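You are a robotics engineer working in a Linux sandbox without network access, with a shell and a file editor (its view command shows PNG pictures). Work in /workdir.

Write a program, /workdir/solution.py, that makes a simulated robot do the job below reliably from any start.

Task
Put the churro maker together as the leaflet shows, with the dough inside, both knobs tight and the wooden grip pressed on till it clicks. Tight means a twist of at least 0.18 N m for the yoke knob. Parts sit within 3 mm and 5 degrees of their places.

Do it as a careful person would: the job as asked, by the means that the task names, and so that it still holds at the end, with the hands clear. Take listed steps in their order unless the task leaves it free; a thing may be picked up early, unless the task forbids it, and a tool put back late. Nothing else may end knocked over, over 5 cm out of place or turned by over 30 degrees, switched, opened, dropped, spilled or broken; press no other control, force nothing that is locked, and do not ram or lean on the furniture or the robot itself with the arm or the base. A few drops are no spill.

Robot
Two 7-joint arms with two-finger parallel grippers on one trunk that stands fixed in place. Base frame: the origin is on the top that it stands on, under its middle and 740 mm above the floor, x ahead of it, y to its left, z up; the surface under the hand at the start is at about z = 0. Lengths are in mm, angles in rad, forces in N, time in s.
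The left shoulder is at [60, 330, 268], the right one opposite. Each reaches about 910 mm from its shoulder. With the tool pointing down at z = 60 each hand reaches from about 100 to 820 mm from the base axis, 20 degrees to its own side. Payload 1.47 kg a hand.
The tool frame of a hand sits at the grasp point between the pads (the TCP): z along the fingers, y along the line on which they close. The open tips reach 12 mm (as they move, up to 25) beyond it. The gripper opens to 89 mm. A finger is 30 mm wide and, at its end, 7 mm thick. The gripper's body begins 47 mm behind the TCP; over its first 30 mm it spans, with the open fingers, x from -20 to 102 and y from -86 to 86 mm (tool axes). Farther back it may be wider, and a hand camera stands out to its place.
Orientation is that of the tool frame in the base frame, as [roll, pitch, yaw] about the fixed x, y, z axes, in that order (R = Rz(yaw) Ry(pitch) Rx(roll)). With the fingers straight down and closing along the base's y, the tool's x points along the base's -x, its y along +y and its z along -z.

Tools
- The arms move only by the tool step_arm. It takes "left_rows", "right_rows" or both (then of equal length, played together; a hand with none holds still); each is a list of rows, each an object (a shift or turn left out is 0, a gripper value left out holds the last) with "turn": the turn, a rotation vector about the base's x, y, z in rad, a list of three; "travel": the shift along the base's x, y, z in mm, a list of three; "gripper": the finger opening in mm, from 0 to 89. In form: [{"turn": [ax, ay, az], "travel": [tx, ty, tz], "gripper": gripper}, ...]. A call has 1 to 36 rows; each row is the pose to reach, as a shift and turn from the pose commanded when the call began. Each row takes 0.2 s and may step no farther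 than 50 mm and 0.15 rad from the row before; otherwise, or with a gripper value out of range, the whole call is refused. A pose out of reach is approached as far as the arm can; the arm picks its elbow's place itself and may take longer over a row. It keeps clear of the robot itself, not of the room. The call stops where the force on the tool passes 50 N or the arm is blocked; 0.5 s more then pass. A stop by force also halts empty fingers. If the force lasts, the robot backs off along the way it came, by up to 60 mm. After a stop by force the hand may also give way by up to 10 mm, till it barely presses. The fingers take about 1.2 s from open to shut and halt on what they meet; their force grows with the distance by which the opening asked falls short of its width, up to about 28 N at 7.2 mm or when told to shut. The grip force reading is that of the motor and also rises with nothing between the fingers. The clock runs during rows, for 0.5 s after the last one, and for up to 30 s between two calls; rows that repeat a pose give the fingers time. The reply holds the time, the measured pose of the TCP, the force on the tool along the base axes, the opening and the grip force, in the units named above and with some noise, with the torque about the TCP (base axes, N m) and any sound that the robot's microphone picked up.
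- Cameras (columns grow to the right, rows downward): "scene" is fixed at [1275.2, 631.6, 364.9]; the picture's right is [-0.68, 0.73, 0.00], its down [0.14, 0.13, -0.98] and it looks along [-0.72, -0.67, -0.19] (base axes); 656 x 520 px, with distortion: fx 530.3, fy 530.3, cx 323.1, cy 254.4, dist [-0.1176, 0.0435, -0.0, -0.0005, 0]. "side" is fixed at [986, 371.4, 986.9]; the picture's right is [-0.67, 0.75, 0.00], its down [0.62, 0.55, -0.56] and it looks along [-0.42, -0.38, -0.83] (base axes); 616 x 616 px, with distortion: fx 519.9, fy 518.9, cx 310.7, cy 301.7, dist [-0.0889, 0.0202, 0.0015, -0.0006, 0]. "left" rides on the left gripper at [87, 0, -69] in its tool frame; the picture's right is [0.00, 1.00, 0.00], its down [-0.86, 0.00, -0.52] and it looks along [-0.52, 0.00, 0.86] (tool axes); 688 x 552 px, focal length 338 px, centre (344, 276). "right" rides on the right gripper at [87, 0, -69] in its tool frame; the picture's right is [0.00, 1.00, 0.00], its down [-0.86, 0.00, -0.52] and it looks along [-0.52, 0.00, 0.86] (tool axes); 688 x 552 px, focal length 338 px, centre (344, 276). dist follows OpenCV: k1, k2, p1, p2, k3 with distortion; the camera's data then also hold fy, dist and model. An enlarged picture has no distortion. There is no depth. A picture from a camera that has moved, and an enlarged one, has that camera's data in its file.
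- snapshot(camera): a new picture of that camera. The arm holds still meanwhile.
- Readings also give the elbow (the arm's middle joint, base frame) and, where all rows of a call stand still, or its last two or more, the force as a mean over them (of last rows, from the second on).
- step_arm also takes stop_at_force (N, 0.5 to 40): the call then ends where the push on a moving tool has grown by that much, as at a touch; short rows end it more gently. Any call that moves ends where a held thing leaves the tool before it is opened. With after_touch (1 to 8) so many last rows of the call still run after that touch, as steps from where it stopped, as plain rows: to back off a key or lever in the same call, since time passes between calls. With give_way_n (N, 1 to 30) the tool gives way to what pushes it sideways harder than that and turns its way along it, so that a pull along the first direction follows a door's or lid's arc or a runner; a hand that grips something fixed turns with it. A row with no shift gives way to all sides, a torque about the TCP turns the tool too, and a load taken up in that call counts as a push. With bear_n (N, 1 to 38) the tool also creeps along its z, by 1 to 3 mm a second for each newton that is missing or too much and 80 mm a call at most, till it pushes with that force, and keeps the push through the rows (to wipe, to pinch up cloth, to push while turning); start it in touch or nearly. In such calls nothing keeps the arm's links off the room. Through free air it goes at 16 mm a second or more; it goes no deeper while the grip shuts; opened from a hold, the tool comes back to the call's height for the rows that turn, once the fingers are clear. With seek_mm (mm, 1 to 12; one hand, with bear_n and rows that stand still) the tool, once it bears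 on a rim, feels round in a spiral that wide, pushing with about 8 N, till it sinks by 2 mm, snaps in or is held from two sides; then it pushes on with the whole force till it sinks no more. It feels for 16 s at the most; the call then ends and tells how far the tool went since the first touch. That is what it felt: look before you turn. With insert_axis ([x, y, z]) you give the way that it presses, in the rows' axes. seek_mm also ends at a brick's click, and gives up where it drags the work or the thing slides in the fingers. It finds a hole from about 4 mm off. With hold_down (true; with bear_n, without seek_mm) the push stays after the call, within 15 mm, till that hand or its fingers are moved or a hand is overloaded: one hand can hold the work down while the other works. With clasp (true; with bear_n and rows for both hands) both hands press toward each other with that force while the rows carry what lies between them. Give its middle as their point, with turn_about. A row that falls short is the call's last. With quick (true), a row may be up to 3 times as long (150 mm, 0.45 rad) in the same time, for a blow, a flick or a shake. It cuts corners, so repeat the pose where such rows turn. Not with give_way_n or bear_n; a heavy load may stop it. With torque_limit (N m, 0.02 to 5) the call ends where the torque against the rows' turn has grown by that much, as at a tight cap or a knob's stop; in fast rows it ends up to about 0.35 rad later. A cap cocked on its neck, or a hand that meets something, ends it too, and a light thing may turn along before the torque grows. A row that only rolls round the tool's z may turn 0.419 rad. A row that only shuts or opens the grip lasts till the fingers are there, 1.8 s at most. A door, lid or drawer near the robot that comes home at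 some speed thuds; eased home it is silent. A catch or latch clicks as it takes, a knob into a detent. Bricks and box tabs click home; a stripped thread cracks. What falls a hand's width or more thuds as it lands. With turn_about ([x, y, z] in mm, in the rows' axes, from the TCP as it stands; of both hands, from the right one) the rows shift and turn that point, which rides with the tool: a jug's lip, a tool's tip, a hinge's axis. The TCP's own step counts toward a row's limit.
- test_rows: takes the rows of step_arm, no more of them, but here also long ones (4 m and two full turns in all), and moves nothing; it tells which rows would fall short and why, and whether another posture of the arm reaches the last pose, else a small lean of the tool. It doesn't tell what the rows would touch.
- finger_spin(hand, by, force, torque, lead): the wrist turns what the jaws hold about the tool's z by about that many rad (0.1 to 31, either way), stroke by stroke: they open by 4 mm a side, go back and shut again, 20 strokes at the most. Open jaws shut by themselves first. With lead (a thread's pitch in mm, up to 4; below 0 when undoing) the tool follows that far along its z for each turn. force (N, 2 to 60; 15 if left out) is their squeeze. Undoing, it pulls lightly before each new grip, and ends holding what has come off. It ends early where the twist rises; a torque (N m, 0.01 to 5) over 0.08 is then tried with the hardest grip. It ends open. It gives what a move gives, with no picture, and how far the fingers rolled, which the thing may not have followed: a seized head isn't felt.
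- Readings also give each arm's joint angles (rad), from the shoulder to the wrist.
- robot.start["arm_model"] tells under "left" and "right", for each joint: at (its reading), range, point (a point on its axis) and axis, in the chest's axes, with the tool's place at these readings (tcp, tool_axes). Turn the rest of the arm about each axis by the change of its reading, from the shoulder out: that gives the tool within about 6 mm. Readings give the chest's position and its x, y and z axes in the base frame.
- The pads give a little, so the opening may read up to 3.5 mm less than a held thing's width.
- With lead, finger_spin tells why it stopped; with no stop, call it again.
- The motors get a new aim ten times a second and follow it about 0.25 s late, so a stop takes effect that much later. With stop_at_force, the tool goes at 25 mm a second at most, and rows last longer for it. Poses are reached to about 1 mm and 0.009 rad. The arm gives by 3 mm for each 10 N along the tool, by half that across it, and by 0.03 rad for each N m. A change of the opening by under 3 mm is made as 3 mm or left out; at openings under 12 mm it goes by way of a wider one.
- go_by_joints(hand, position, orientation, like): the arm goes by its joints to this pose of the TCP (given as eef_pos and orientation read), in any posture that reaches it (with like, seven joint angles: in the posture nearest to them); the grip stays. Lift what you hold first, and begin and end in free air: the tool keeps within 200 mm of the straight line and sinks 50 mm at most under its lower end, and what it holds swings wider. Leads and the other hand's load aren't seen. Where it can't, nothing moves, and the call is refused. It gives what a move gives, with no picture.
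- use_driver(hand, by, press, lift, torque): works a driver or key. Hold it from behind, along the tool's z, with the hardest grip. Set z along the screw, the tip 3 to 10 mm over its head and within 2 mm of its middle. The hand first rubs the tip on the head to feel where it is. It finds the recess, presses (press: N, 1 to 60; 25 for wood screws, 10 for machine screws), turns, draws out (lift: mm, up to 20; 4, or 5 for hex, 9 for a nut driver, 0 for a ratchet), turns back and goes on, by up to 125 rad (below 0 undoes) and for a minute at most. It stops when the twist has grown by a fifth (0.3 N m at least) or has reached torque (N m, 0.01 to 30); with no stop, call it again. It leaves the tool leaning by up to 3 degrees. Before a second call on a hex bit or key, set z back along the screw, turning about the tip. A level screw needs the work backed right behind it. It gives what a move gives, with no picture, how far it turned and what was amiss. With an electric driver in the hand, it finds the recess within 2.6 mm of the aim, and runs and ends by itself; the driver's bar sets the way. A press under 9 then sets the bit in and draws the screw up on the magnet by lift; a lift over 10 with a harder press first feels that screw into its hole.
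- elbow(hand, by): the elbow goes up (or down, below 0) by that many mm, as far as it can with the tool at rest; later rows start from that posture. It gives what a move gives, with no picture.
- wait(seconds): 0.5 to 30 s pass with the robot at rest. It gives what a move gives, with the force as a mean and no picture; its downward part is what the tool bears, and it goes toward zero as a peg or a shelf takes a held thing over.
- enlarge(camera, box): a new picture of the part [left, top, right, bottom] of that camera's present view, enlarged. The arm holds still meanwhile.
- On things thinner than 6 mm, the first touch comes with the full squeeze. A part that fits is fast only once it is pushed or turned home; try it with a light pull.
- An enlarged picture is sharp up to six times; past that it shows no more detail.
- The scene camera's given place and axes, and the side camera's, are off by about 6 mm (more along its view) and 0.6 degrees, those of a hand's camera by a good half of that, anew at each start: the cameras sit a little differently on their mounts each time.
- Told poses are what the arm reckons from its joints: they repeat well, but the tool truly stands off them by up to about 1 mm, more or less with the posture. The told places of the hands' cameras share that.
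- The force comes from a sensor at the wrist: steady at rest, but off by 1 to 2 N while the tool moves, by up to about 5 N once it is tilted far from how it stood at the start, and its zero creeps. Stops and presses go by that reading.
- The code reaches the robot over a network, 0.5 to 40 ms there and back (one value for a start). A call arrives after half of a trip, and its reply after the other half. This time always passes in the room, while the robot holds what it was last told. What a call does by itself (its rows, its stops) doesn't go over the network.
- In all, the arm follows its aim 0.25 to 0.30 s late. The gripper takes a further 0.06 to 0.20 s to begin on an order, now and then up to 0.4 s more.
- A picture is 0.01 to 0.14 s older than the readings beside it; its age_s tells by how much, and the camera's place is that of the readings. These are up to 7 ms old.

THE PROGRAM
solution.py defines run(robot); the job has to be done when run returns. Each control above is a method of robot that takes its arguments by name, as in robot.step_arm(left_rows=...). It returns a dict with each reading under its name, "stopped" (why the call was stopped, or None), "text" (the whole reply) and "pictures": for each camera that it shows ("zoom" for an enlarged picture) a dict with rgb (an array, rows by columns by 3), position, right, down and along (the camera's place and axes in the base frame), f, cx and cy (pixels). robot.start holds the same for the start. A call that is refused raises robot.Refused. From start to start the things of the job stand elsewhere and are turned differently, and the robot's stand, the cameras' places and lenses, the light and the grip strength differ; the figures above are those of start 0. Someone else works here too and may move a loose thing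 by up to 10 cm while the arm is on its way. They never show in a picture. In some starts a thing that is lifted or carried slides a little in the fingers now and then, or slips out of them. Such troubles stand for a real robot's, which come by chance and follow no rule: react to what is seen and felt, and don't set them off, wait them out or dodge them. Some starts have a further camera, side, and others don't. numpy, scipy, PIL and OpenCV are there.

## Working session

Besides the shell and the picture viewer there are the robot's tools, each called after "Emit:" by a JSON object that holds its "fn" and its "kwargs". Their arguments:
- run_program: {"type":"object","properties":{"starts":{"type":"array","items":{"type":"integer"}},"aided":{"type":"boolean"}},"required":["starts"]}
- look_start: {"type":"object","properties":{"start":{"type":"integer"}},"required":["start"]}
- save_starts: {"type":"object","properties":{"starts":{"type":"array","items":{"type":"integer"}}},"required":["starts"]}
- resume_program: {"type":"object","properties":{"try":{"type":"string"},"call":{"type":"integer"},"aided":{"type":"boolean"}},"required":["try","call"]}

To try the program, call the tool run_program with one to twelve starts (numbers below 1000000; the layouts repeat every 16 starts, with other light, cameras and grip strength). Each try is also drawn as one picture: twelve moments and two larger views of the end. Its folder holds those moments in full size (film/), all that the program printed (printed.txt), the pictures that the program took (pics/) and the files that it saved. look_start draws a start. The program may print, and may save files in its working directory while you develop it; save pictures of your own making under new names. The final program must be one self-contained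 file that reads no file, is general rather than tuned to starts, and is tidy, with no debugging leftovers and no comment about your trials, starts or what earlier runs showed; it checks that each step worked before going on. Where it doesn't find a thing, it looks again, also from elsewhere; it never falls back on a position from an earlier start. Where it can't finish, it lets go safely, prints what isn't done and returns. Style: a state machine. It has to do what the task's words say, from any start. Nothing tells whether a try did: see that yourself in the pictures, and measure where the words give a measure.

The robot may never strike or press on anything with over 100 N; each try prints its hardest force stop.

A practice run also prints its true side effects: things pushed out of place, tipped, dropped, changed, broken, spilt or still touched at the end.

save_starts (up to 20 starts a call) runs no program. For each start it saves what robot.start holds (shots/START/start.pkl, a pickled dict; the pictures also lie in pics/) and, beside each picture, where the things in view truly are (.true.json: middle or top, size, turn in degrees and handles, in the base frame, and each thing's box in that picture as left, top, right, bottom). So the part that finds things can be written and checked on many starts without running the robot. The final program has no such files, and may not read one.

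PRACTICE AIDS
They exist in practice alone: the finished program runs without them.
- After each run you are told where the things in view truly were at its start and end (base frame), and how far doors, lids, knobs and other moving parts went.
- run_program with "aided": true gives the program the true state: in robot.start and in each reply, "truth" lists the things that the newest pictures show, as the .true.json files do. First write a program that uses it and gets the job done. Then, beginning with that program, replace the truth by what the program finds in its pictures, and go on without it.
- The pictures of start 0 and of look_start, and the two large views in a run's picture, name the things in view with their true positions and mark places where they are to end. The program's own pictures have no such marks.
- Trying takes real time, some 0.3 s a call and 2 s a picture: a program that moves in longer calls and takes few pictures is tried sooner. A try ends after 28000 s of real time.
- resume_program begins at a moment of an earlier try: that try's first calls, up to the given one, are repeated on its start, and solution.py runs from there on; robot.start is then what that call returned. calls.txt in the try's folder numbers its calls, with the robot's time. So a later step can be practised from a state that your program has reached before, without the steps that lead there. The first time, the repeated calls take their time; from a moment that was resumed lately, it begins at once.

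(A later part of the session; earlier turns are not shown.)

```bash
cd /workdir/dev; cat p3_vision.py p4_find.py
```

```text
# ---------------------------------------------------------------- seeing edges

CAMERA_PLACE = np.array([87.0, 0.0, -68.6])
CAMERA_AXES = np.array([[0, 1, 0], [-0.8554, 0, -0.518], [-0.518, 0, 0.8554]]).T
WIDE_SIZE, WIDE_FOCAL = np.array([688, 552]), 338.0


class Lens:
    """What has been learnt of a hand's camera: how it sits off its told place, and its colour cast."""

    def __init__(self):
        self.offset = np.eye(4)
        self.wood = None


class View:
    """A hand camera's picture, with the place of the camera and of the fingers in it."""

    def __init__(self, picture, lens, tool, opening):
        self.rgb, self.lens, self.tool, self.opening = picture["rgb"], lens, tool, opening
        self.focal, self.centre = picture["f"], np.array([picture["cx"], picture["cy"]]) - 0.5
        axes = np.column_stack([picture["right"], picture["down"], picture["along"]])
        self.told = pose(apply(tool, CAMERA_PLACE), Rotation.from_matrix(axes).as_matrix())
        self.size = np.array(self.rgb.shape[1::-1])
        self.last_row = int(min(self.size[1], self.centre[1] + 0.73 * self.focal))  # the gripper's body is below it
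        self.fingers = Shape(gripper_shape(round(opening)).blocks[:12]), tool
        self.is_wide = self.focal < 1.15 * WIDE_FOCAL
        smooth = cv2.GaussianBlur(self.rgb.astype(np.float32), (0, 0), 0.8 if self.focal < 700 else 1.3)
        self.log = np.log(smooth + 12)
        self.shade = self.log @ EDGE_CHANNELS.T
        self.matches = {}

    @property
    def camera(self):
        return self.told @ self.lens.offset

    def project(self, points, camera=None):
        camera = self.camera if camera is None else camera
        local = (points - camera[:3, 3]) @ camera[:3, :3]
        return self.centre + self.focal * local[..., :2] / np.maximum(local[..., 2:], 5.0)

    def scale(self, points):
        """Pixels per mm at these points."""
        return self.focal / np.maximum((points - self.told[:3, 3]) @ self.told[:3, 2], 5.0)

    def on_level(self, pixels, height):
        """Where the sight lines through the pixels meet a level plane."""
        flat = (np.asarray(pixels, float) - self.centre) / self.focal
        rays = np.concatenate([flat, np.ones_like(flat[..., :1])], -1) @ self.camera[:3, :3].T
        eye = self.camera[:3, 3]
        return eye + rays * (height - eye[2]) / np.minimum(rays[..., 2:], -0.05)

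    def shows(self, pixels, margin=3):
        return np.all((pixels >= margin) & (pixels <= [self.size[0] - margin, self.last_row - margin]), axis=-1)

    def learn_wood(self):
        """Takes the board's wood in this picture as the measure for all colours."""
        light, red, yellow = np.moveaxis(self.log @ TINT_CHANNELS.T, -1, 0)
        wooden = (light > np.median(light) - 0.3) & (0.08 < red) & (red < 0.36) & (0.22 < yellow) & (yellow < 0.52)
        self.lens.wood = np.median(self.log[wooden] if wooden.any() else self.log.reshape(-1, 3), axis=0)

    def match(self, colour):
        """How much each pixel looks like the colour, from 0 to 1."""
        if colour not in COLOURS:
            return np.ones(self.rgb.shape[:2], np.float32)
        if colour not in self.matches:
            low, high = np.array(COLOURS[colour], np.float32).T
            tint = (self.log - self.lens.wood) @ TINT_CHANNELS.T
            off = (tint - np.clip(tint, low, high)) / TINT_SPREAD
            self.matches[colour] = 1 / (1 + np.einsum("ijk,ijk->ij", off, off) ** 2)
        return self.matches[colour]

    @cached_property
    def edge_maps(self):
        """For each of eight directions of the normal, how clear an edge runs through or beside each pixel."""
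        dx, dy = (cv2.Sobel(self.shade, cv2.CV_32F, *order, scale=0.25) for order in ((1, 0), (0, 1)))
        xx, xy, yy = (np.einsum("ijk,ijk->ij", a, b) for a, b in ((dx, dx), (dx, dy), (dy, dy)))
        maps = []
        for angle in np.arange(8) * np.pi / 4:
            power = np.maximum(float(np.cos(angle)) * (xx - yy) + float(2 * np.sin(angle)) * xy - 0.6 * (xx + yy), 0)
            maps.append(cv2.GaussianBlur(cv2.dilate(power / (power + 0.4 * CLEAR_EDGE ** 2), None), (3, 3), 0))
        return np.array(maps)


# A colour is a range of brightness, of red over green and of green over blue, as logarithms against the wood.
TINT_CHANNELS = np.array([[1 / 3, 1 / 3, 1 / 3], [1, -1, 0], [0, 1, -1]], np.float32)
TINT_SPREAD = np.array([0.12, 0.04, 0.05], np.float32)
COLOURS = {
    "wood": ((-0.7, 0.3), (-0.05, 0.06), (-0.06, 0.1)),
    "red": ((-1.5, 0.2), (0.24, 1.0), (-0.35, 0.06)),
    "brown": ((-1.5, -0.15), (0.15, 0.42), (-0.19, 0.13)),
    "brass": ((-1.7, 0.4), (-0.03, 0.42), (0.28, 1.2)),
    "white": ((-0.2, 0.8), (-0.19, -0.11), (-0.33, -0.23)),
    "cream": ((-0.6, 0.7), (-0.15, 0.05), (-0.16, 0.12)),
    "black": ((-2.5, -0.3), (-0.19, 0.02), (-0.35, -0.1)),
}
# Brightness counts less than hue, since shadows have edges too.
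EDGE_CHANNELS = np.array([[1 / 3, 1 / 3, 1 / 3], [2.5, -2.5, 0], [1.0, 1.0, -2.0]], np.float32)
CLEAR_EDGE = 0.09


def sample(image, pixels):
    grid = pixels.reshape(len(pixels), -1, 2).astype(np.float32)
    values = cv2.remap(image, grid[..., 0], grid[..., 1], cv2.INTER_LINEAR, borderMode=cv2.BORDER_REPLICATE)
    return values.reshape(pixels.shape[:-1] + image.shape[2:])


def hull_of(pixels):
    return cv2.convexHull(pixels.astype(np.float32), returnPoints=False)[:, 0]


def silhouette(view, block, at):
    """The polygon that a block takes up in a view; None if it lies behind the camera."""
    points, lens_from_base = apply(at, block.corners), inverse(view.camera)
    if apply(lens_from_base, points)[:, 2].min() < 15:
        points = apply(at, block.skin)
        points = points[apply(lens_from_base, points)[:, 2] > 15]
    pixels = view.project(points)
    return pixels[hull_of(pixels)] if len(pixels) > 2 else None


def inside(polygon, pixels, margin=0.0):
    """Which pixels lie within a convex polygon, by at least the margin."""
    sides = np.roll(polygon, -1, 0) - polygon
    normals = unit(sides[:, ::-1] * [1, -1])
    normals *= np.sign(np.sum(normals * (polygon - polygon.mean(0))))
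    return (pixels @ normals.T - np.sum(normals * polygon, 1)).max(1) < -margin


def covered(view, points, pixels, shape, at, skip=None):
    """Which of the points the shape hides from the camera."""
    local, eye = apply(inverse(at), points), apply(inverse(at), view.camera[:3, 3])
    sight = unit(eye - local)
    hidden = np.zeros(len(points), bool)
    if not (np.linalg.norm(np.cross(shape.middle - eye, sight), axis=1) < shape.radius + 3).any():
        return hidden
    nearer = local + 0.5 * sight
    for block in shape.blocks:
        if block is not skip:
            gap = block.distance(local)
            behind = (block.distance(nearer) < gap) | (gap < -0.2)
            polygon = silhouette(view, block, at) if behind.any() else None
            if polygon is not None:
                hidden |= behind & inside(polygon, pixels, -1.5)
    if shape.mouth is not None and eye[2] > shape.height:
        hidden &= ~(inside(view.project(apply(at, shape.mouth)), pixels, 2) & (shape.distance(local) < 0))
    return hidden


def in_sight(view, points, others):
    """Which of the points lie in the picture with none of the other shapes before them."""
    pixels = view.project(points)
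    seen = view.shows(pixels) & ((points - view.told[:3, 3]) @ view.told[:3, 2] > 20)
    for other, other_at in others:
        if seen.any():
            seen[seen] = ~covered(view, points[seen], pixels[seen], other, other_at)
    return seen


def outline(view, shape, at, spacing, others=()):
    """Points on the edges that the view should show of a shape, and the edges' normals in the picture."""
    eye = apply(inverse(at), view.camera[:3, 3])
    loops = [(block, block.corners[hull_of(view.project(apply(at, block.corners)))], None) for block in shape.blocks]
    for rim in shape.rims:
        if unit(eye - rim.loop.mean(0))[2] * rim.facing > 0.15:
            owner = min(shape.blocks, key=lambda block: block.distance(rim.loop[0]))
            loops.append((owner, rim.loop, rim.mouth))
    found_points, found_normals = [], []
    for owner, loop, mouth in loops:
        ends = apply(at, np.vstack([loop, loop[:1]]))
        sides = np.diff(ends, axis=0)
        run = np.concatenate([[0], np.cumsum(np.linalg.norm(sides, axis=1))])
        count = max(12, int(run[-1] / spacing))
        marks = (np.arange(count) + 0.5) * run[-1] / count
        side = np.searchsorted(run, marks) - 1
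        tangents = unit(sides[side])
        points = ends[side] + tangents * (marks - run[side])[:, None]
        pixels = view.project(points)
        along = view.project(points + 0.1 * tangents) - pixels
        seen = np.linalg.norm(along, axis=1) > 0.025 * view.scale(points)
        if mouth is not None:
            seen &= inside(view.project(apply(at, mouth)), pixels, 2)
        if len(shape.blocks) > 1:
            seen &= ~covered(view, points, pixels, shape, at, owner)
        found_points.append(points[seen])
        found_normals.append(unit(along[seen])[:, ::-1] * [1, -1])
    points, normals = np.vstack(found_points), np.vstack(found_normals)
    seen = in_sight(view, points, others)
    return points[seen], normals[seen]


def find_edges(view, pixels, normals, reach):
    """How far along each normal the best edge within reach lies, in pixels, and how clear it is (0 to 1)."""
    step = max(0.5, reach / 14)
    span = max(2, int(round((1.0 if view.focal < 700 else 1.8) / step)))
    count = int(np.ceil(reach / step)) + 1
    marks = np.arange(-count - span, count + span + 1) * step
    lines = pixels[:, None] + marks[:, None] * normals[:, None]
    across = normals[:, None, ::-1] * [1, -1] * max(1.0, step)
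    profile = sum(sample(view.shade, lines + k * across) for k in (-1.5, 0, 1.5)) / 3
    jump = np.linalg.norm(profile[:, 2 * span:] - profile[:, :-2 * span], axis=2)
    before, here, after = jump[:, :-2], jump[:, 1:-1], jump[:, 2:]
    marks = marks[span + 1:-span - 1]
    clear = np.where((here >= before) & (here > after), here ** 2 / (here ** 2 + CLEAR_EDGE ** 2), 0)
    best = np.argmax(clear * np.sqrt(here) * np.exp(-1.5 * (marks / reach) ** 2), axis=1)
    rows = np.arange(len(pixels))
    a, b, c = before[rows, best], here[rows, best], after[rows, best]
    fine = np.clip((a - c) / np.minimum(2 * (a - 2 * b + c), -1e-6), -0.5, 0.5)
    return marks[best] + fine * step, clear[rows, best]


def nudged(at, change, about):
    """The pose shifted by change[:3] and turned by change[3:] about a point."""
    axes = turn(change[3:])
    return pose(about + change[:3] + axes @ (at[:3, 3] - about), axes @ at[:3, :3])


# How far a pose may be off in each shift and turn.
ASKEW = np.array([30, 30, 4, 0.15, 0.15, 0.5])
LEVEL = np.array([30, 30, 1e-3, 1e-5, 1e-5, 0.5])
SEATED = np.array([5, 5, 1e-3, 1e-5, 1e-5, 0.01])
CAUGHT = np.array([5, 5, 4, 0.05, 0.05, 0.01])


def fit(shape, at, views, freedom=LEVEL, reaches=(4, 2.5, 1.5, 0.8, 0.5), others=(), lens=None, axes=np.eye(3)):
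    """Moves a shape till its edges lie on those in the views; gives its pose and the share of edges found.

    The freedom holds along the given axes. Given the views' lens, it finds the camera's offset too.
    """
    freedom = np.concatenate([freedom, [4, 4, 5, 0.008, 0.008, 0.005] if lens else []])
    basis = np.eye(len(freedom))
    basis[:6, :6] = np.kron(np.eye(2), axes)
    stiffness = basis @ np.diag(freedom ** -2.0) @ basis.T
    spacing = shape.radius / 16
    moved, share = np.zeros(len(freedom)), 0.0
    for reach in reaches:
        about = apply(at, shape.middle)
        slopes, misses, clears, sharps, widths = [], [], [], [], []
        for view in views:
            points, normals = outline(view, shape, at, spacing, [view.fingers, *others])
            if len(points) < 8:
                continue
            scale = view.scale(points)
            window = max(reach * np.median(scale), 1.6)
            offsets, clear = find_edges(view, view.project(points), normals, window)
            local = apply(inverse(view.camera), points)
            push = np.column_stack([normals, -np.sum(normals * local[:, :2], 1) / local[:, 2]])
            way = push @ view.camera[:3, :3].T
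            slope = [way, np.cross(points - about, way)] + ([-push, -np.cross(local, push)] if lens else [])
            slopes.append(np.hstack(slope))
            misses.append(offsets / scale)
            clears.append(clear)
            sharps.append(np.minimum(scale / 3, 1))
            widths.append(window / scale)
        if not slopes:
            return at, 0.0
        slope, miss, clear, sharp, width = map(np.concatenate, (slopes, misses, clears, sharps, widths))
        change = np.zeros(len(freedom))
        for _ in range(5):
            trust = clear * sharp / (1 + ((miss - slope @ change) / (0.3 * width)) ** 2) ** 2 / (0.6 * width) ** 2
            change = np.linalg.solve(slope.T @ (trust[:, None] * slope) + stiffness,
                                     slope.T @ (trust * miss) - stiffness @ moved)
        moved += change
        at = nudged(at, change[:6], about)
        if lens:
            lens.offset = lens.offset @ pose(change[6:9], turn(change[9:]))
        share = np.average(clear * (np.abs(miss - slope @ change) < 0.6 * width), weights=sharp)
    return at, share


# ---------------------------------------------------------------- finding things

TILE = 50.0
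TABLE = np.array(list(product(np.arange(50, 1001, TILE), np.arange(-375, 376, TILE), [0.0])))
FOUND, SEEN_ON_SEAT, SURE = 0.42, 0.5, 0.6      # the agreement that it takes


def tiles_near(point, radius):
    return TABLE[np.linalg.norm((TABLE - point)[:, :2], axis=1) < radius]


def rests(shape, tilts):
    """The axes that a shape may have as it lies about."""
    if not shape.is_round:
        return [turn(UP * angle) for angle in np.arange(24) * np.pi / 24]
    return [turn(UP * angle) @ turn([0, np.radians(tilt), 0])
            for tilt in tilts for angle in (np.arange(12) * np.pi / 6 if tilt % 180 else [0.0])]


def colour_spots(view, shape, at):
    """For each colour of the shape, points on it that the view should show. Steel mirrors any colour."""
    spots = []
    for block in shape.blocks:
        if block.colour in COLOURS or len(shape.blocks) == 1:
            local = block.middle + 0.75 * (block.skin[::len(block.skin) // 40 + 1] - block.middle)
            points = apply(at, local)
            if len(shape.blocks) > 1:
                points = points[~covered(view, points, view.project(points), shape, at, block)]
            spots.append((block.colour, points))
    return spots


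def agreement(shape, at, views, others=()):
    """How well edges and colours in the views bear out a shape at that pose, from 0 to 1."""
    total = weight = 0.0
    for view in views:
        hiders = [view.fingers, *others]
        points, normals = outline(view, shape, at, shape.radius / 16, hiders)
        if len(points) < 30:
            continue
        scale = np.median(view.scale(points))
        slack = max(1.0, 0.5 * scale)
        offsets, clear = find_edges(view, view.project(points), normals, 2 * slack)
        likeness = [np.zeros(0)]
        for colour, spots in colour_spots(view, shape, at):
            spots = spots[in_sight(view, spots, hiders)]
            if len(spots):
                likeness.append(sample(view.match(colour), view.project(spots)))
        likeness = np.concatenate(likeness)
        colours = min(1.0, 0.15 + 1.2 * likeness.mean()) if len(likeness) else 1.0
        total += len(points) * scale * colours * np.mean(clear * np.exp(-0.5 * (offsets / slack) ** 2))
        weight += len(points) * scale
    return total / weight if weight else 0.0


def slide(view, shape, at, ground, span=TILE / 2, unexplained=None):
    """Tries a shape at level shifts of up to span, each raised onto the ground; gives the best score and pose."""
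    rise = UP * ground(apply(at, shape.middle))
    at = shifted(at, rise)
    points, normals = outline(view, shape, at, shape.radius / 9, [view.fingers])
    if len(points) < 25:
        return 0.0, at
    marks = np.linspace(-span, span, int(span * np.clip(view.scale(at[:3, 3]), 0.8, 2)) + 1)
    shifts = np.stack(np.meshgrid(marks, marks, [0.0]), -1).reshape(-1, 3) - rise
    shifts[:, 2] += ground(apply(at, shape.middle) + shifts)
    moves = shifts @ view.camera[:3, :3]

    def cells(spots):
        local = apply(inverse(view.camera), spots)[:, None] + moves
        pixels = view.centre + 0.5 + view.focal * local[..., :2] / np.maximum(local[..., 2:], 5.0)
        return tuple(np.clip(pixels[..., k], 0, view.size[k] - 1).astype(int) for k in (1, 0))

    facing = np.round(np.arctan2(normals[:, 1], normals[:, 0]) * 8 / np.pi).astype(int) % 8
    scores = view.edge_maps[(facing[:, None], *cells(points))].mean(0)
    likeness = []
    for colour, spots in colour_spots(view, shape, at):
        where = cells(spots[::2])
        likeness.append(view.match(colour)[where] * (1 if unexplained is None else unexplained[where]))
    if sum(map(len, likeness)):
        scores *= np.minimum(1.0, 0.15 + 1.2 * np.vstack(likeness).mean(0))
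    best = np.argmax(scores)
    return scores[best], shifted(at, shifts[best])


def swivel(view, shape, at):
    """The pose that agrees best with the view, of those turned a little about the vertical from this one."""
    middle = apply(at, shape.middle)
    return max((slide(view, shape, nudged(at, np.append(np.zeros(5), angle), middle), flat, 12.0)
                for angle in np.linspace(-0.28, 0.28, 9)), key=lambda guess: guess[0])[1]


def lying_at(shape, axes, place):
    """The pose with these axes that has its middle over the place and its lowest point at height zero."""
    return pose([*(place - axes @ shape.middle)[:2], -(shape.corners @ axes[2]).min()], axes)


def silhouettes(view, things):
    """The pixels that the things take up; of a red block, which a part may lie on, only those that show red."""
    masks = np.zeros((2, *view.rgb.shape[:2]), np.uint8)
    for shape, at in things:
        for block in shape.blocks:
            polygon = silhouette(view, block, at)
            if polygon is not None:
                cv2.fillConvexPoly(masks[int(block.colour == "red")], polygon.astype(np.int32), 1)
    return cv2.dilate(masks[0] | masks[1] & (view.match("red") > 0.3), np.ones((5, 5))) > 0


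def tiles_in(view, shape, colour, tiles, unexplained):
    """The tiles that the view shows well, with some unexplained pixels of the colour near them."""
    middles = tiles * [1, 1, 0] + UP * (10 + shape.middle[2] / 2)
    pixels, scale = view.project(middles), view.scale(middles)
    blobs = cv2.erode(np.uint8(unexplained & (view.match(colour) > 0.5)), np.ones((5, 5)))
    gap = sample(cv2.distanceTransform(1 - blobs, cv2.DIST_L2, 3), pixels) / scale
    return tiles[view.shows(pixels, 0) & (scale > 0.5) & (scale < 4) & (gap < 0.7 * TILE + shape.height / 5)]


def overlap(shape, at, others):
    """Whether a shape at that pose would stand inside one of the others."""
    middle = apply(at, shape.middle)
    return any(other.distance(apply(inverse(other_at) @ at, shape.skin)).min() < -5 for other, other_at in others
               if other.distance(apply(inverse(other_at), middle)) < shape.radius)


def credit(shape, at, views, others):
    """The agreement of a pose that a search came upon, cut if it is barely in sight or cannot be."""
    if overlap(shape, at, others):
        return 0.0
    points = apply(at, shape.skin[::len(shape.skin) // 60 + 1])
    exposed = max(in_sight(view, points, [view.fingers, *others]).mean() for view in views)
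    return agreement(shape, at, views, others) * min(1.0, exposed / 0.65) ** 2


def search(shape, colour, tilts, views, ground, others, tiles=TABLE, lifts=(0,)):
    """Looks for a shape over the tiles; gives the likeliest places as (agreement, pose), best first."""
    guesses = []
    for view in views:
        if view.is_wide:
            unexplained = ~silhouettes(view, [view.fingers, *others])
            guesses += [(*slide(view, shape, shifted(lying_at(shape, axes, tile), UP * lift), ground, TILE / 2,
                                unexplained), view)
                        for tile in tiles_in(view, shape, colour, tiles, unexplained)
                        for axes in rests(shape, tilts) for lift in lifts]
    tried, found = [], []
    for score, at, view in sorted(guesses, key=lambda guess: -guess[0]):
        if score < 0.3 or len(tried) >= 16:
            break
        rivals = [old for old in tried if abs(tilt_of(old) - tilt_of(at)) < 0.05
                  and np.linalg.norm(apply(old, shape.middle) - apply(at, shape.middle)) < 10]
        if len(rivals) >= 2 or any(np.linalg.norm(turn_between(old, at)) < 0.05 for old in rivals):
            continue
        if not overlap(shape, at, others):
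            tried.append(at)
            standing = at[2, 2] > 0.999
            if not (standing and shape.is_round):
                at = swivel(view, shape, at)
            at, _ = fit(shape, at, views, LEVEL, (4, 3, 2, 1.5, 1), others)
            found.append((credit(shape, at, views, others) * (1.0 if standing else 0.92), at))
    found.sort(key=lambda item: -item[0])
    for score, at in found[:4]:
        if score > 0.2 and found[0][0] < 0.75:
            for _ in range(2):
                at, _ = fit(shape, at, views, ASKEW, (5, 4, 3, 2, 1.5, 1), others)
            found.append((0.85 * credit(shape, at, views, others), at))
    return sorted(found, key=lambda item: -item[0])


def search_seat(shape, seat, lead, views, others):
    """Looks for a shape in its seat or caught up to lead above it; gives the best agreement and its pose."""
    found = []
    for rise, freedom, doubt in [(0, SEATED, 0.0)] + [(rise, CAUGHT, 0.1) for rise in np.arange(0, lead + 1, 5)]:
        at, _ = fit(shape, shifted(seat, rise * UP), views, freedom, (3, 2, 1.2, 0.8), others)
        found.append((agreement(shape, at, views, others) - doubt, at))
    return max(found, key=lambda item: item[0])


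def find_frame(views):
    """The frame's pose, looked for where the views show the most red; None if it is not there."""
    redness = np.zeros(len(TABLE))
    for view in views:
        pixels = view.project(TABLE + 40 * UP)
        redness += sample(cv2.blur(view.match("red"), (61, 61)), pixels) * view.shows(pixels)
    found = search(FRAME, "red", (0,), views, lambda points: flat(points) + BOARD.height, ROBOT,
                   TABLE[np.argsort(-redness)[:6]])
    if not found or found[0][0] < FOUND:
        return None
    at = found[0][1]
    return pose([*at[:2, 3], BOARD.height], turn(UP * heading(at[:, 0])))


def find_board(views, frame):
    """The pose of the board that the frame stands on."""
    guesses = [slide(view, BOARD, shifted(frame, -BOARD.height * UP), flat, 80.0) for view in views]
    return fit(BOARD, max(guesses, key=lambda guess: guess[0])[1], views, LEVEL, (8, 5, 3, 2), [(FRAME, frame)])[0]


def find_leaflet(views):
    """The leaflet's pose, from the edge of its white sheet that stands on the table; None if no view shows it."""
    sheets, guesses = [], []
    for view in views:
        shown = ~silhouettes(view, [view.fingers, *ROBOT])
        shown[view.last_row:] = False
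        white = cv2.morphologyEx(np.uint8((view.match("white") > 0.5) & shown), cv2.MORPH_OPEN, np.ones((3, 3)))
        white = cv2.morphologyEx(white, cv2.MORPH_CLOSE, np.ones((7, 7)))
        sheet = np.zeros_like(white)
        for contour in cv2.findContours(white, cv2.RETR_EXTERNAL, cv2.CHAIN_APPROX_SIMPLE)[0]:
            if cv2.contourArea(contour) > 4000:
                hull = cv2.approxPolyDP(cv2.convexHull(contour), 2, True)
                cv2.fillConvexPoly(sheet, hull, 1)
                corners = view.on_level(hull[:, 0], 0.0)
                for a, b in zip(corners, np.roll(corners, -1, 0)):
                    along = (b - a) * np.sign(np.cross(b - a, corners.mean(0) - a)[2])
                    axes = turn(UP * heading(along)) @ turn([-LEAFLET_LEAN, 0, 0])
                    guesses += [pose(a + 210 * unit(b - a), axes), pose(b + 210 * unit(a - b), axes)]
        sheets.append((view, shown, sheet > 0))

    def likeness(at):
        pairs = [(silhouettes(view, [(LEAFLET, at)]) & shown, sheet & shown) for view, shown, sheet in sheets]
        return sum(np.sum(a & b) for a, b in pairs) / sum(np.sum(a | b) for a, b in pairs)

    best = max(guesses, key=likeness, default=None)
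    return best if best is not None and likeness(best) > 0.5 else None


def calibrate(views, at):
    """Finds the frame and the camera's offset from views of it with the hand turned different ways."""
    lens = views[0].lens
    lens.offset = np.eye(4)
    spots = [slide(view, FRAME, at, flat, 16.0)[1][:2, 3] for view in views]
    ways = np.vstack([np.hstack([np.eye(2), view.tool[:2, :2]]) for view in views])
    x, y, *error = np.linalg.lstsq(ways, np.concatenate(spots), rcond=None)[0]
    lens.offset = pose(-views[0].told[:3, :3].T @ views[0].tool[:3, :2] @ error)
    return fit(FRAME, pose([x, y, at[2, 3]], at[:3, :3]), views, LEVEL, (3, 3, 2.5, 2, 1.5, 1, 1, 0.8), lens=lens)


def flat(points):
    return np.zeros(np.shape(points)[:-1])
```

```bash
cd /workdir/dev; cat p5_plan.py
```

```text
# ---------------------------------------------------------------- planning

SIDES = {"left": -1.0, "right": 1.0}
OTHER = {"left": "right", "right": "left"}
ARM_SPAN = 630.0
STEEPEST_TOOL = np.radians(62)
ROD_OPENING, ROD_RUN_UP = 28, 130.0
DOWNWARD = np.diag([1.0, -1.0, -1.0])
SPINS = np.array([pose(axes=turn(UP * angle)) for angle in np.arange(36) * np.pi / 18])


@dataclass(eq=False)
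class Part:
    kind: Kind
    stud: float = 0.0               # where along the frame it goes
    at: np.ndarray = None           # its pose, while that is known
    last_seen: np.ndarray = None
    ruled_out: list = field(default_factory=list)   # places where a close look did not find it
    laid_at: list = field(default_factory=list)     # places where it was set down to be taken anew
    seat: np.ndarray = None         # the pose that it is to end in, once its turn has come
    fast: bool = False              # screwed tight or clicked on
    done: bool = False
    attempts: int = 0
    mishandlings: int = 0           # setbacks while it was held
    doubts: dict = field(default_factory=lambda: dict.fromkeys(SIDES, 0.0))     # a cost for each hand that failed it

    @property
    def thing(self):
        return self.kind.shape, self.at

    @property
    def middle(self):
        return apply(self.at, self.kind.shape.middle)

    def accept(self, score, at):
        """Takes a sighting for true if it is good enough; else the part counts as lost."""
        self.at = at if score > FOUND else None
        if self.at is not None:
            self.last_seen = self.middle
        return self.at is not None

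    def seat_in(self, frame):
        return frame @ pose([self.stud, 0, self.kind.seat])

    @property
    def is_on_seat(self):
        """Whether it is lined up with its place, all the way down or not."""
        off = self.at[:3, 3] - self.seat[:3, 3]
        return np.hypot(*off[:2]) < 6 and -8 < off[2] < self.kind.lead + 6 and tilt_of(self.at) < 0.25

    @property
    def is_home(self):
        off = self.at[:3, 3] - self.seat[:3, 3]
        return (np.hypot(*off[:2]) < (5 if self.kind is DOUGH_KIND else 3) and abs(off[2]) < 4
                and tilt_of(self.at) < np.radians(5) and (self.fast or self.kind not in (KNOB_KIND, GRIP_KIND)))


class Scene:
    """What is known to stand where."""

    def __init__(self, parts):
        self.parts, self.fixtures = parts, list(ROBOT)
        self.board = self.frame = None
        self.is_surveyed = False

    def things(self, without=None):
        return self.fixtures + [part.thing for part in self.parts if part.at is not None and part is not without]

    def floors(self):
        return [] if self.board is None else [(BOARD, self.board)]

    def ground(self, points):
        """The height of the table, the board or the frame's base under the points."""
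        height = flat(points)
        for block, at in ((BOARD.blocks[0], self.board), (FRAME.blocks[0], self.frame)):
            local = apply(inverse(at), points)
            height = np.where((np.abs(local[..., :2]) < block.half[:2]).all(-1), at[2, 3] + 2 * block.half[2], height)
        return height


def clearance(points, poses, things, table=True, enough=30.0):
    """For each pose, how near the points, carried along with it, come to the things and the table."""
    world = np.asarray(points, float) @ np.swapaxes(poses[:, :3, :3], 1, 2) + poses[:, None, :3, 3]
    gaps = np.minimum(world[..., 2], enough) if table else np.full(world.shape[:2], enough)
    x, y, z = np.moveaxis(world, -1, 0).copy()
    for shape, at in things:
        corners = apply(at, shape.corners)
        low, high = corners.min(0) - enough, corners.max(0) + enough
        near = (x > low[0]) & (x < high[0]) & (y > low[1]) & (y < high[1]) & (z < high[2])
        if near.any():
            gaps[near] = np.minimum(gaps[near], shape.distance(apply(inverse(at), world[near])))
    return gaps.min(1)


def bearing(hand, tools):
    """The directions from the shoulder to the tools."""
    return np.arctan2(tools[..., 1, 3] - SHOULDERS[hand][1], tools[..., 0, 3] - SHOULDERS[hand][0])


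def wrist_roll(hand, tools):
    """How far the wrist is rolled from the middle of its range."""
    yaw = np.arctan2(tools[..., 1, 0] + tools[..., 0, 1], tools[..., 0, 0] - tools[..., 1, 1])
    return wrap(yaw - bearing(hand, tools) - 0.2 * SIDES[hand])


def wrist_of(hand, tools):
    """Where the flange and the wrist stand for each pose of the tool."""
    ahead = tools[:, :3, 2]
    flange = tools[:, :3, 3] - 247 * ahead
    inward = SHOULDERS[hand] - flange
    return flange, flange + 76 * unit(inward - ahead * np.sum(inward * ahead, 1, keepdims=True))


def room_to_other_arm(hand, tools):
    """How far each pose keeps the hand from the other arm's base and shoulder, and the way to more room."""
    probes = np.array([[0, 0, 0], [0, 0, -247], CAMERA_PLACE])
    away = (probes @ np.swapaxes(tools[:, :3, :3], 1, 2) + tools[:, None, :3, 3])[..., :2] - (60, 275 * SIDES[hand])
    return (np.linalg.norm(away, axis=2) - (140, 140, 105)).min(1), unit(away[:, 0])


def strain(hand, tools, things, steepest=STEEPEST_TOOL):
    """What it costs the arm to hold the tool at each pose; infinite where it cannot."""
    ahead, (flange, wrist) = tools[:, :3, 2], wrist_of(hand, tools)
    stretch = np.linalg.norm(wrist - SHOULDERS[hand], axis=1)
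    folded = np.sum(unit(SHOULDERS[hand] - flange) * ahead, 1)
    tilt, roll = np.arccos(np.clip(-ahead[:, 2], -1, 1)), np.abs(wrist_roll(hand, tools))
    cost = 20 * tilt + 3 * roll + 0.3 * np.maximum(stretch - 590, 0) + 0.1 * np.maximum(330 - stretch, 0)
    cost += 60 * np.maximum(folded - 0.55, 0) + 0.08 * np.maximum(SIDES[hand] * flange[:, 1], 0)
    room = room_to_other_arm(hand, tools)[0]
    cost += 0.3 * np.maximum(40 - room, 0)
    able = (stretch < ARM_SPAN) & (stretch > 200) & (tilt < steepest) & (roll < 2.55) & (folded < 0.9) & (room > 0)
    forearm = wrist[:, None] + unit(SHOULDERS[hand] - wrist)[:, None] * np.arange(0, 241, 40.0)[:, None]
    for shape, at in things[len(ROBOT):]:
        if shape.height > 60:
            able &= shape.distance(apply(inverse(at), forearm)).min(1) > 60
    return np.where(able, cost, np.inf)


def swept(tools, way, length):
    """The tools, and poses behind each of them along the way, one set after another."""
    poses = np.tile(tools, (int(length / 15) + 2, 1, 1, 1))
    poses[..., :3, 3] += np.linspace(0, length, len(poses))[:, None, None] * way
    return poses.reshape(-1, 4, 4)


def ranked(costs, extra_cost, count=250):
    """Indices in the order of their whole cost; the extra cost is worked out for the cheapest ones only."""
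    order = [index for index in np.argsort(costs)[:count] if np.isfinite(costs[index])]
    waiting = []
    for index in order + [None]:
        while waiting and (index is None or waiting[0][0] <= costs[index]):
            yield heapq.heappop(waiting)
        if index is not None:
            total = costs[index] + extra_cost(index)
            if np.isfinite(total):
                heapq.heappush(waiting, (total, index))


def crowding(gap):
    """What it costs to come so near to something."""
    return np.where(gap > 2, 45 / np.clip(gap, 2, 15) - 3, np.inf) * 2


@dataclass(eq=False)
class Hold:
    """A way to hold a part."""
    cost: float
    at: np.ndarray      # the part's pose in the tool's frame
    rest: float = None  # for a hold aslant, the tilt that the part is set down with to be taken anew


@lru_cache(maxsize=None)
def holds_of(kind):
    """A part is held along its axis; else aslant to stand it up; else across, to lay it where that can be done."""
    reach = finger_reach(kind.width)
    holds = [Hold(6.0 * rank, pose([0, 0, reach + tip], DOWNWARD)) for rank, tip in enumerate(kind.tips)]
    if not kind.is_round:
        return holds
    lying = np.radians(max(tilt for tilt in kind.tilts if tilt < 110))
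    fingers = gripper_shape(kind.width).corners
    for cost, rest, slants in ((70, 0.0, (14, 24, 34, 40, 45, 50, 57)), (200, lying, (70, 90, 110, 124, 135, 146))):
        for slant, side, aside, depth in product(np.radians(slants), (1, -1), range(-10, 11, 2), (18, 12, 8, 5, 3)):
            axes = turn([0, side * slant, 0]) @ DOWNWARD
            hold = pose([aside, 0, reach - depth] - kind.waist * axes[:, 2], axes)
            tool = lying_at(kind.shape, turn([0, -side * rest, 0]), np.zeros(3)) @ inverse(hold)
            lowest = (fingers @ tool[2, :3]).min() + tool[2, 3]
            if lowest > (-5 if rest else 1.5) and -tool[2, 2] > np.cos(STEEPEST_TOOL) and not (rest and aside):
                holds.append(Hold(cost + 15 * abs(slant - rest) + 0.6 * abs(aside) + 60 / depth, hold, -side * rest))
    return holds


@dataclass(eq=False)
class Grasp:
    cost: float
    tool: np.ndarray
    hold: Hold
    opening: int
    run_up: float

    @property
    def before(self):
        return self.tool @ pose(-self.run_up * UP)


def run_up(kind, hold):
    """How far the tool has to draw back from a hold till the fingers are well clear of the part."""
    return finger_reach(kind.width) - apply(hold, kind.shape.corners)[:, 2].min() + 15


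def grasps(hand, part, scene):
    """The ways for a hand to take a part, best first."""
    kind, things = part.kind, scene.things(without=part)
    at = pose(part.at[:3, 3], turn(lean_to(part.at[:3, 2]))) if kind.is_round else part.at
    level = pose(axes=turn(UP * heading(at[:3, 2])))
    spins = (level @ SPINS) if kind.is_round else SPINS[::18]
    holds = holds_of(kind)
    tools = np.vstack([at @ spins @ inverse(hold.at) for hold in holds])
    which = np.repeat(np.arange(len(holds)), len(spins))
    costs = np.array([hold.cost for hold in holds])[which] + 25 * np.abs(tools[:, 2, 1])
    costs[np.abs(tools[:, 2, 1]) > 0.45] = np.inf
    befores = tools @ np.array([pose(-run_up(kind, hold.at) * UP) for hold in holds])[which]
    costs += np.maximum(strain(hand, tools, things), strain(hand, befores, things))
    openings = [min(89, kind.width + 2 * gap) for gap in ((8, 4) if kind.width > 20 else (13, 6))]
    able = np.isfinite(costs)
    for shape in map(gripper_shape, (kind.width, openings[-1])):
        if able.any():
            able[able] = clearance(shape.corners[:160], tools[able], things + scene.floors(), enough=3.0) > 1.2
    costs = np.concatenate([np.where(able, costs, np.inf) + 8 * rank for rank in range(len(openings))])

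    def extra_cost(index):
        tool, opening = tools[index % len(tools)], openings[index // len(tools)]
        way, fingers = swept(tool[None], -tool[:3, 2], run_up(kind, inverse(tool) @ at)), gripper_shape(opening).skin
        shut = gripper_shape(kind.width).skin
        if min(clearance(fingers, way, scene.floors() + [part.thing], enough=3.0).min(),
               clearance(shut, tool[None], scene.floors(), enough=3.0)[0]) < 1.2:
            return np.inf
        return float(crowding(clearance(fingers, way, things, table=False, enough=15.0).min()))

    for total, index in ranked(costs, extra_cost):
        hold = holds[which[index % len(tools)]]
        yield Grasp(total, tools[index % len(tools)], hold, openings[index // len(tools)], run_up(kind, hold.at))


def placings(hand, goal, hold, kind, things, rise):
    """Tool poses that bring a held part down to the goal from a height, turned any way it may be; best first."""
    tools = np.array([turned_upright(goal, spin) for spin in (SPINS if kind.is_round else SPINS[::18])]) @ inverse(hold)
    costs = np.maximum(strain(hand, tools, things), strain(hand, swept(tools, UP, rise)[-len(tools):], things))
    fingers = gripper_shape(kind.width + RELEASE).skin

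    def extra_cost(index):
        return float(crowding(clearance(fingers, swept(tools[index][None], UP, rise), things, False, 15.0).min() + 1))

    return (tools[index] for _, index in ranked(costs, extra_cost))


def rod_holds(hand, rod, things):
    """Level tool poses that take the plunger's rod from a side of the frame, with their costs; best first."""
    tools = []
    for side, swing in product((1, -1), (0, 0.15, -0.15, 0.3, -0.3)):
        ahead = turn(UP * swing) @ rod[:3, 1] * side
        tools.append(pose(rod[:3, 3] - 10 * ahead, tool_axes(heading(ahead), np.pi / 2 * np.cross(ahead, UP))))
    tools, fingers = np.array(tools), gripper_shape(ROD_OPENING).skin
    costs = np.maximum(*(strain(hand, tools @ pose(-back * UP), things, np.pi) for back in (0, ROD_RUN_UP)))
    costs += 30 * np.sum(unit(SHOULDERS[hand] - rod[:3, 3]) * tools[:, :3, 2], 1)

    def extra_cost(index):
        way = swept(tools[index][None], -tools[index][:3, 2], ROD_RUN_UP)
        elbow_room = clearance([[0, 0, -200], [0, 0, -300]], way, things, False, 200.0).min()
        return float(crowding(clearance(fingers, way, things, enough=15.0).min())) + 0.5 * (200 - elbow_room)

    return ((total, tools[index]) for total, index in ranked(costs, extra_cost))


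def gripped(kind, hold):
    """A hold once the fingers have centred and squared the part between them."""
    axis, across = unit(hold[:3, 2] * [1, 0, 1]), np.array([0.0, -1.0, 0.0])
    waist = apply(hold, kind.waist * UP) * [1, 0, 1]
    return pose(waist - kind.waist * axis, np.column_stack([np.cross(across, axis), across, axis]))


def turned_upright(at, spin):
    return pose(at[:3, 3], spin[:3, :3] @ at[:3, :3])


def placed_like(goal, hold, tool, is_round=True):
    """The pose nearest to the tool's that brings the part held to the goal."""
    now = tool @ hold
    if is_round:
        axis = np.cross(now[:3, 2], goal[:3, 2])
        axes = turn(unit(axis) * np.arctan2(np.linalg.norm(axis), now[:3, 2] @ goal[:3, 2])) @ now[:3, :3]
    else:
        axes = goal[:3, :3] @ turn(UP * np.pi * (now[:3, 0] @ goal[:3, 0] < 0))
    return pose(goal[:3, 3], axes) @ inverse(hold)


def free_spots(hand, part, near, scene):
    """Places on the board with room to set a part down and take it again, best first."""
    local = np.array(list(product(np.arange(-350, 351, 20.0), np.arange(-115, 116, 23.0), [BOARD.height])))
    spots = np.array([pose(place) for place in apply(scene.board, local)])
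    room = clearance([[0, 0, 10], [0, 0, 50], [0, 0, 100]], spots, scene.things(without=part), False, 130.0)
    span = np.linalg.norm(spots[:, :2, 3] - SHOULDERS[hand][:2], axis=1)
    costs = 0.1 * np.linalg.norm(spots[:, :3, 3] - near, axis=1) - 0.6 * room + 0.3 * np.maximum(span - 600, 0)
    for place, berth in [(shoulder, 380) for shoulder in SHOULDERS.values()] + [(old, 100) for old in part.laid_at]:
        costs += 0.3 * np.maximum(berth - np.linalg.norm((spots[:, :3, 3] - place)[:, :2], axis=1), 0)
    good = (room > part.kind.shape.radius + 5) & (span > 280) & (span < 680)
    return spots[good][np.argsort(costs[good])][:40]


def stagings(hand, part, hold, rest, near, scene):
    """Tool poses that set a held part down at this tilt so that it can be taken in a better way; best first."""
    kind = part.kind
    axes = placed_like(pose(axes=turn([0, rest, 0]) if kind.is_round else np.eye(3)), hold, pose(axes=DOWNWARD),
                       kind.is_round) @ hold
    for spot in free_spots(hand, part, near, scene):
        goal = shifted(lying_at(kind.shape, axes[:3, :3], spot[:3, 3]), spot[2, 3] * UP)
        for tool in islice(placings(hand, goal, hold, kind, scene.things(), 30), 0, 30, 3 if rest else 30):
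            laid = Part(kind, at=tool @ hold)
            nexts = (next(grasps(other, laid, scene), None) for other in (hand, *SIDES))
            if any(grasp and grasp.cost < (150 if rest else 40) for grasp in nexts):
                yield tool
                break


def viewpoints(hand, point, now, scene, without=None):
    """Poses from which the hand's camera sees the point well, best first."""
    outward = unit((point - SHOULDERS[hand]) * [1, 1, 0])
    tools, costs = [], []
    for distance, lean, yaw in product((150, 200, 260), (0, 0.25, 0.5, 0.75, 0.95), np.arange(18) * np.pi / 9):
        axes = tool_axes(heading(outward) + yaw, lean * np.cross(outward, UP))
        tools.append(pose(point - distance * axes[:, 2], axes))
        costs.append(0.08 * distance)
    tools, things = np.array(tools), scene.things()
    costs = costs + strain(hand, tools, things) + 2 * np.abs(wrist_roll(hand, tools) - wrist_roll(hand, now))

    def extra_cost(index):
        if clearance(gripper_shape(89).skin, tools[index][None], things + scene.floors())[0] < 22:
            return np.inf
        sight = between(point, apply(tools[index], CAMERA_PLACE), 8.0)[3:]
        return 2 * (20 - clearance(sight, pose()[None], scene.things(without), False, 20.0)[0])

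    return (tools[index] for _, index in ranked(costs, extra_cost))


def route(hand, start, goal, points, things):
    """Poses from start to goal that swing about the shoulder and rise over whatever is in the way."""
    ends = np.array([start, goal])
    radius = np.linalg.norm(ends[:, :2, 3] - SHOULDERS[hand][:2], axis=1)
    angle, leans = bearing(hand, ends), np.array([yaw_and_lean(end)[1] for end in ends])
    yaw = angle + wrist_roll(hand, ends) + 0.2 * SIDES[hand]
    length = np.linalg.norm(goal[:3, 3] - start[:3, 3]) + 100 * (np.ptp(yaw) + 2 * np.linalg.norm(leans[1] - leans[0]))
    poses = []
    for share in np.linspace(0, 1, int(length / 25) + 2):
        mix = np.array([1 - share, share])
        place = SHOULDERS[hand] * [1, 1, 0] + mix @ radius * turn(UP * (mix @ angle))[:, 0] + UP * (mix @ ends[:, 2, 3])
        poses.append(pose(place, tool_axes(mix @ yaw, mix @ leans)))
    poses = np.array(poses)
    room, away = room_to_other_arm(hand, poses[1:-1])
    poses[1:-1, :2, 3] += away * np.maximum(25 - room, 0)[:, None]
    heights, low = poses[:, 2, 3].copy(), np.arange(1, len(poses) - 1)
    for _ in range(20):
        low = low[clearance(points, poses[low], things) < 25] if len(low) else low
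        poses[low, 2, 3] += 15
    raised = np.where(poses[:, 2, 3] > heights, poses[:, 2, 3], 0)
    raised = np.maximum.reduce([raised, np.append(raised[1:], 0), np.append(0, raised[:-1])])
    raised = np.minimum(np.maximum.accumulate(raised), np.maximum.accumulate(raised[::-1])[::-1])
    poses[:, 2, 3] = np.maximum(heights, raised)
    inward = SHOULDERS[hand] - wrist_of(hand, poses)[1]
    poses[:, :2, 3] += unit(inward[:, :2]) * np.maximum(np.linalg.norm(inward, axis=1) - ARM_SPAN, 0)[:, None]
    return [start, *poses, goal]
```

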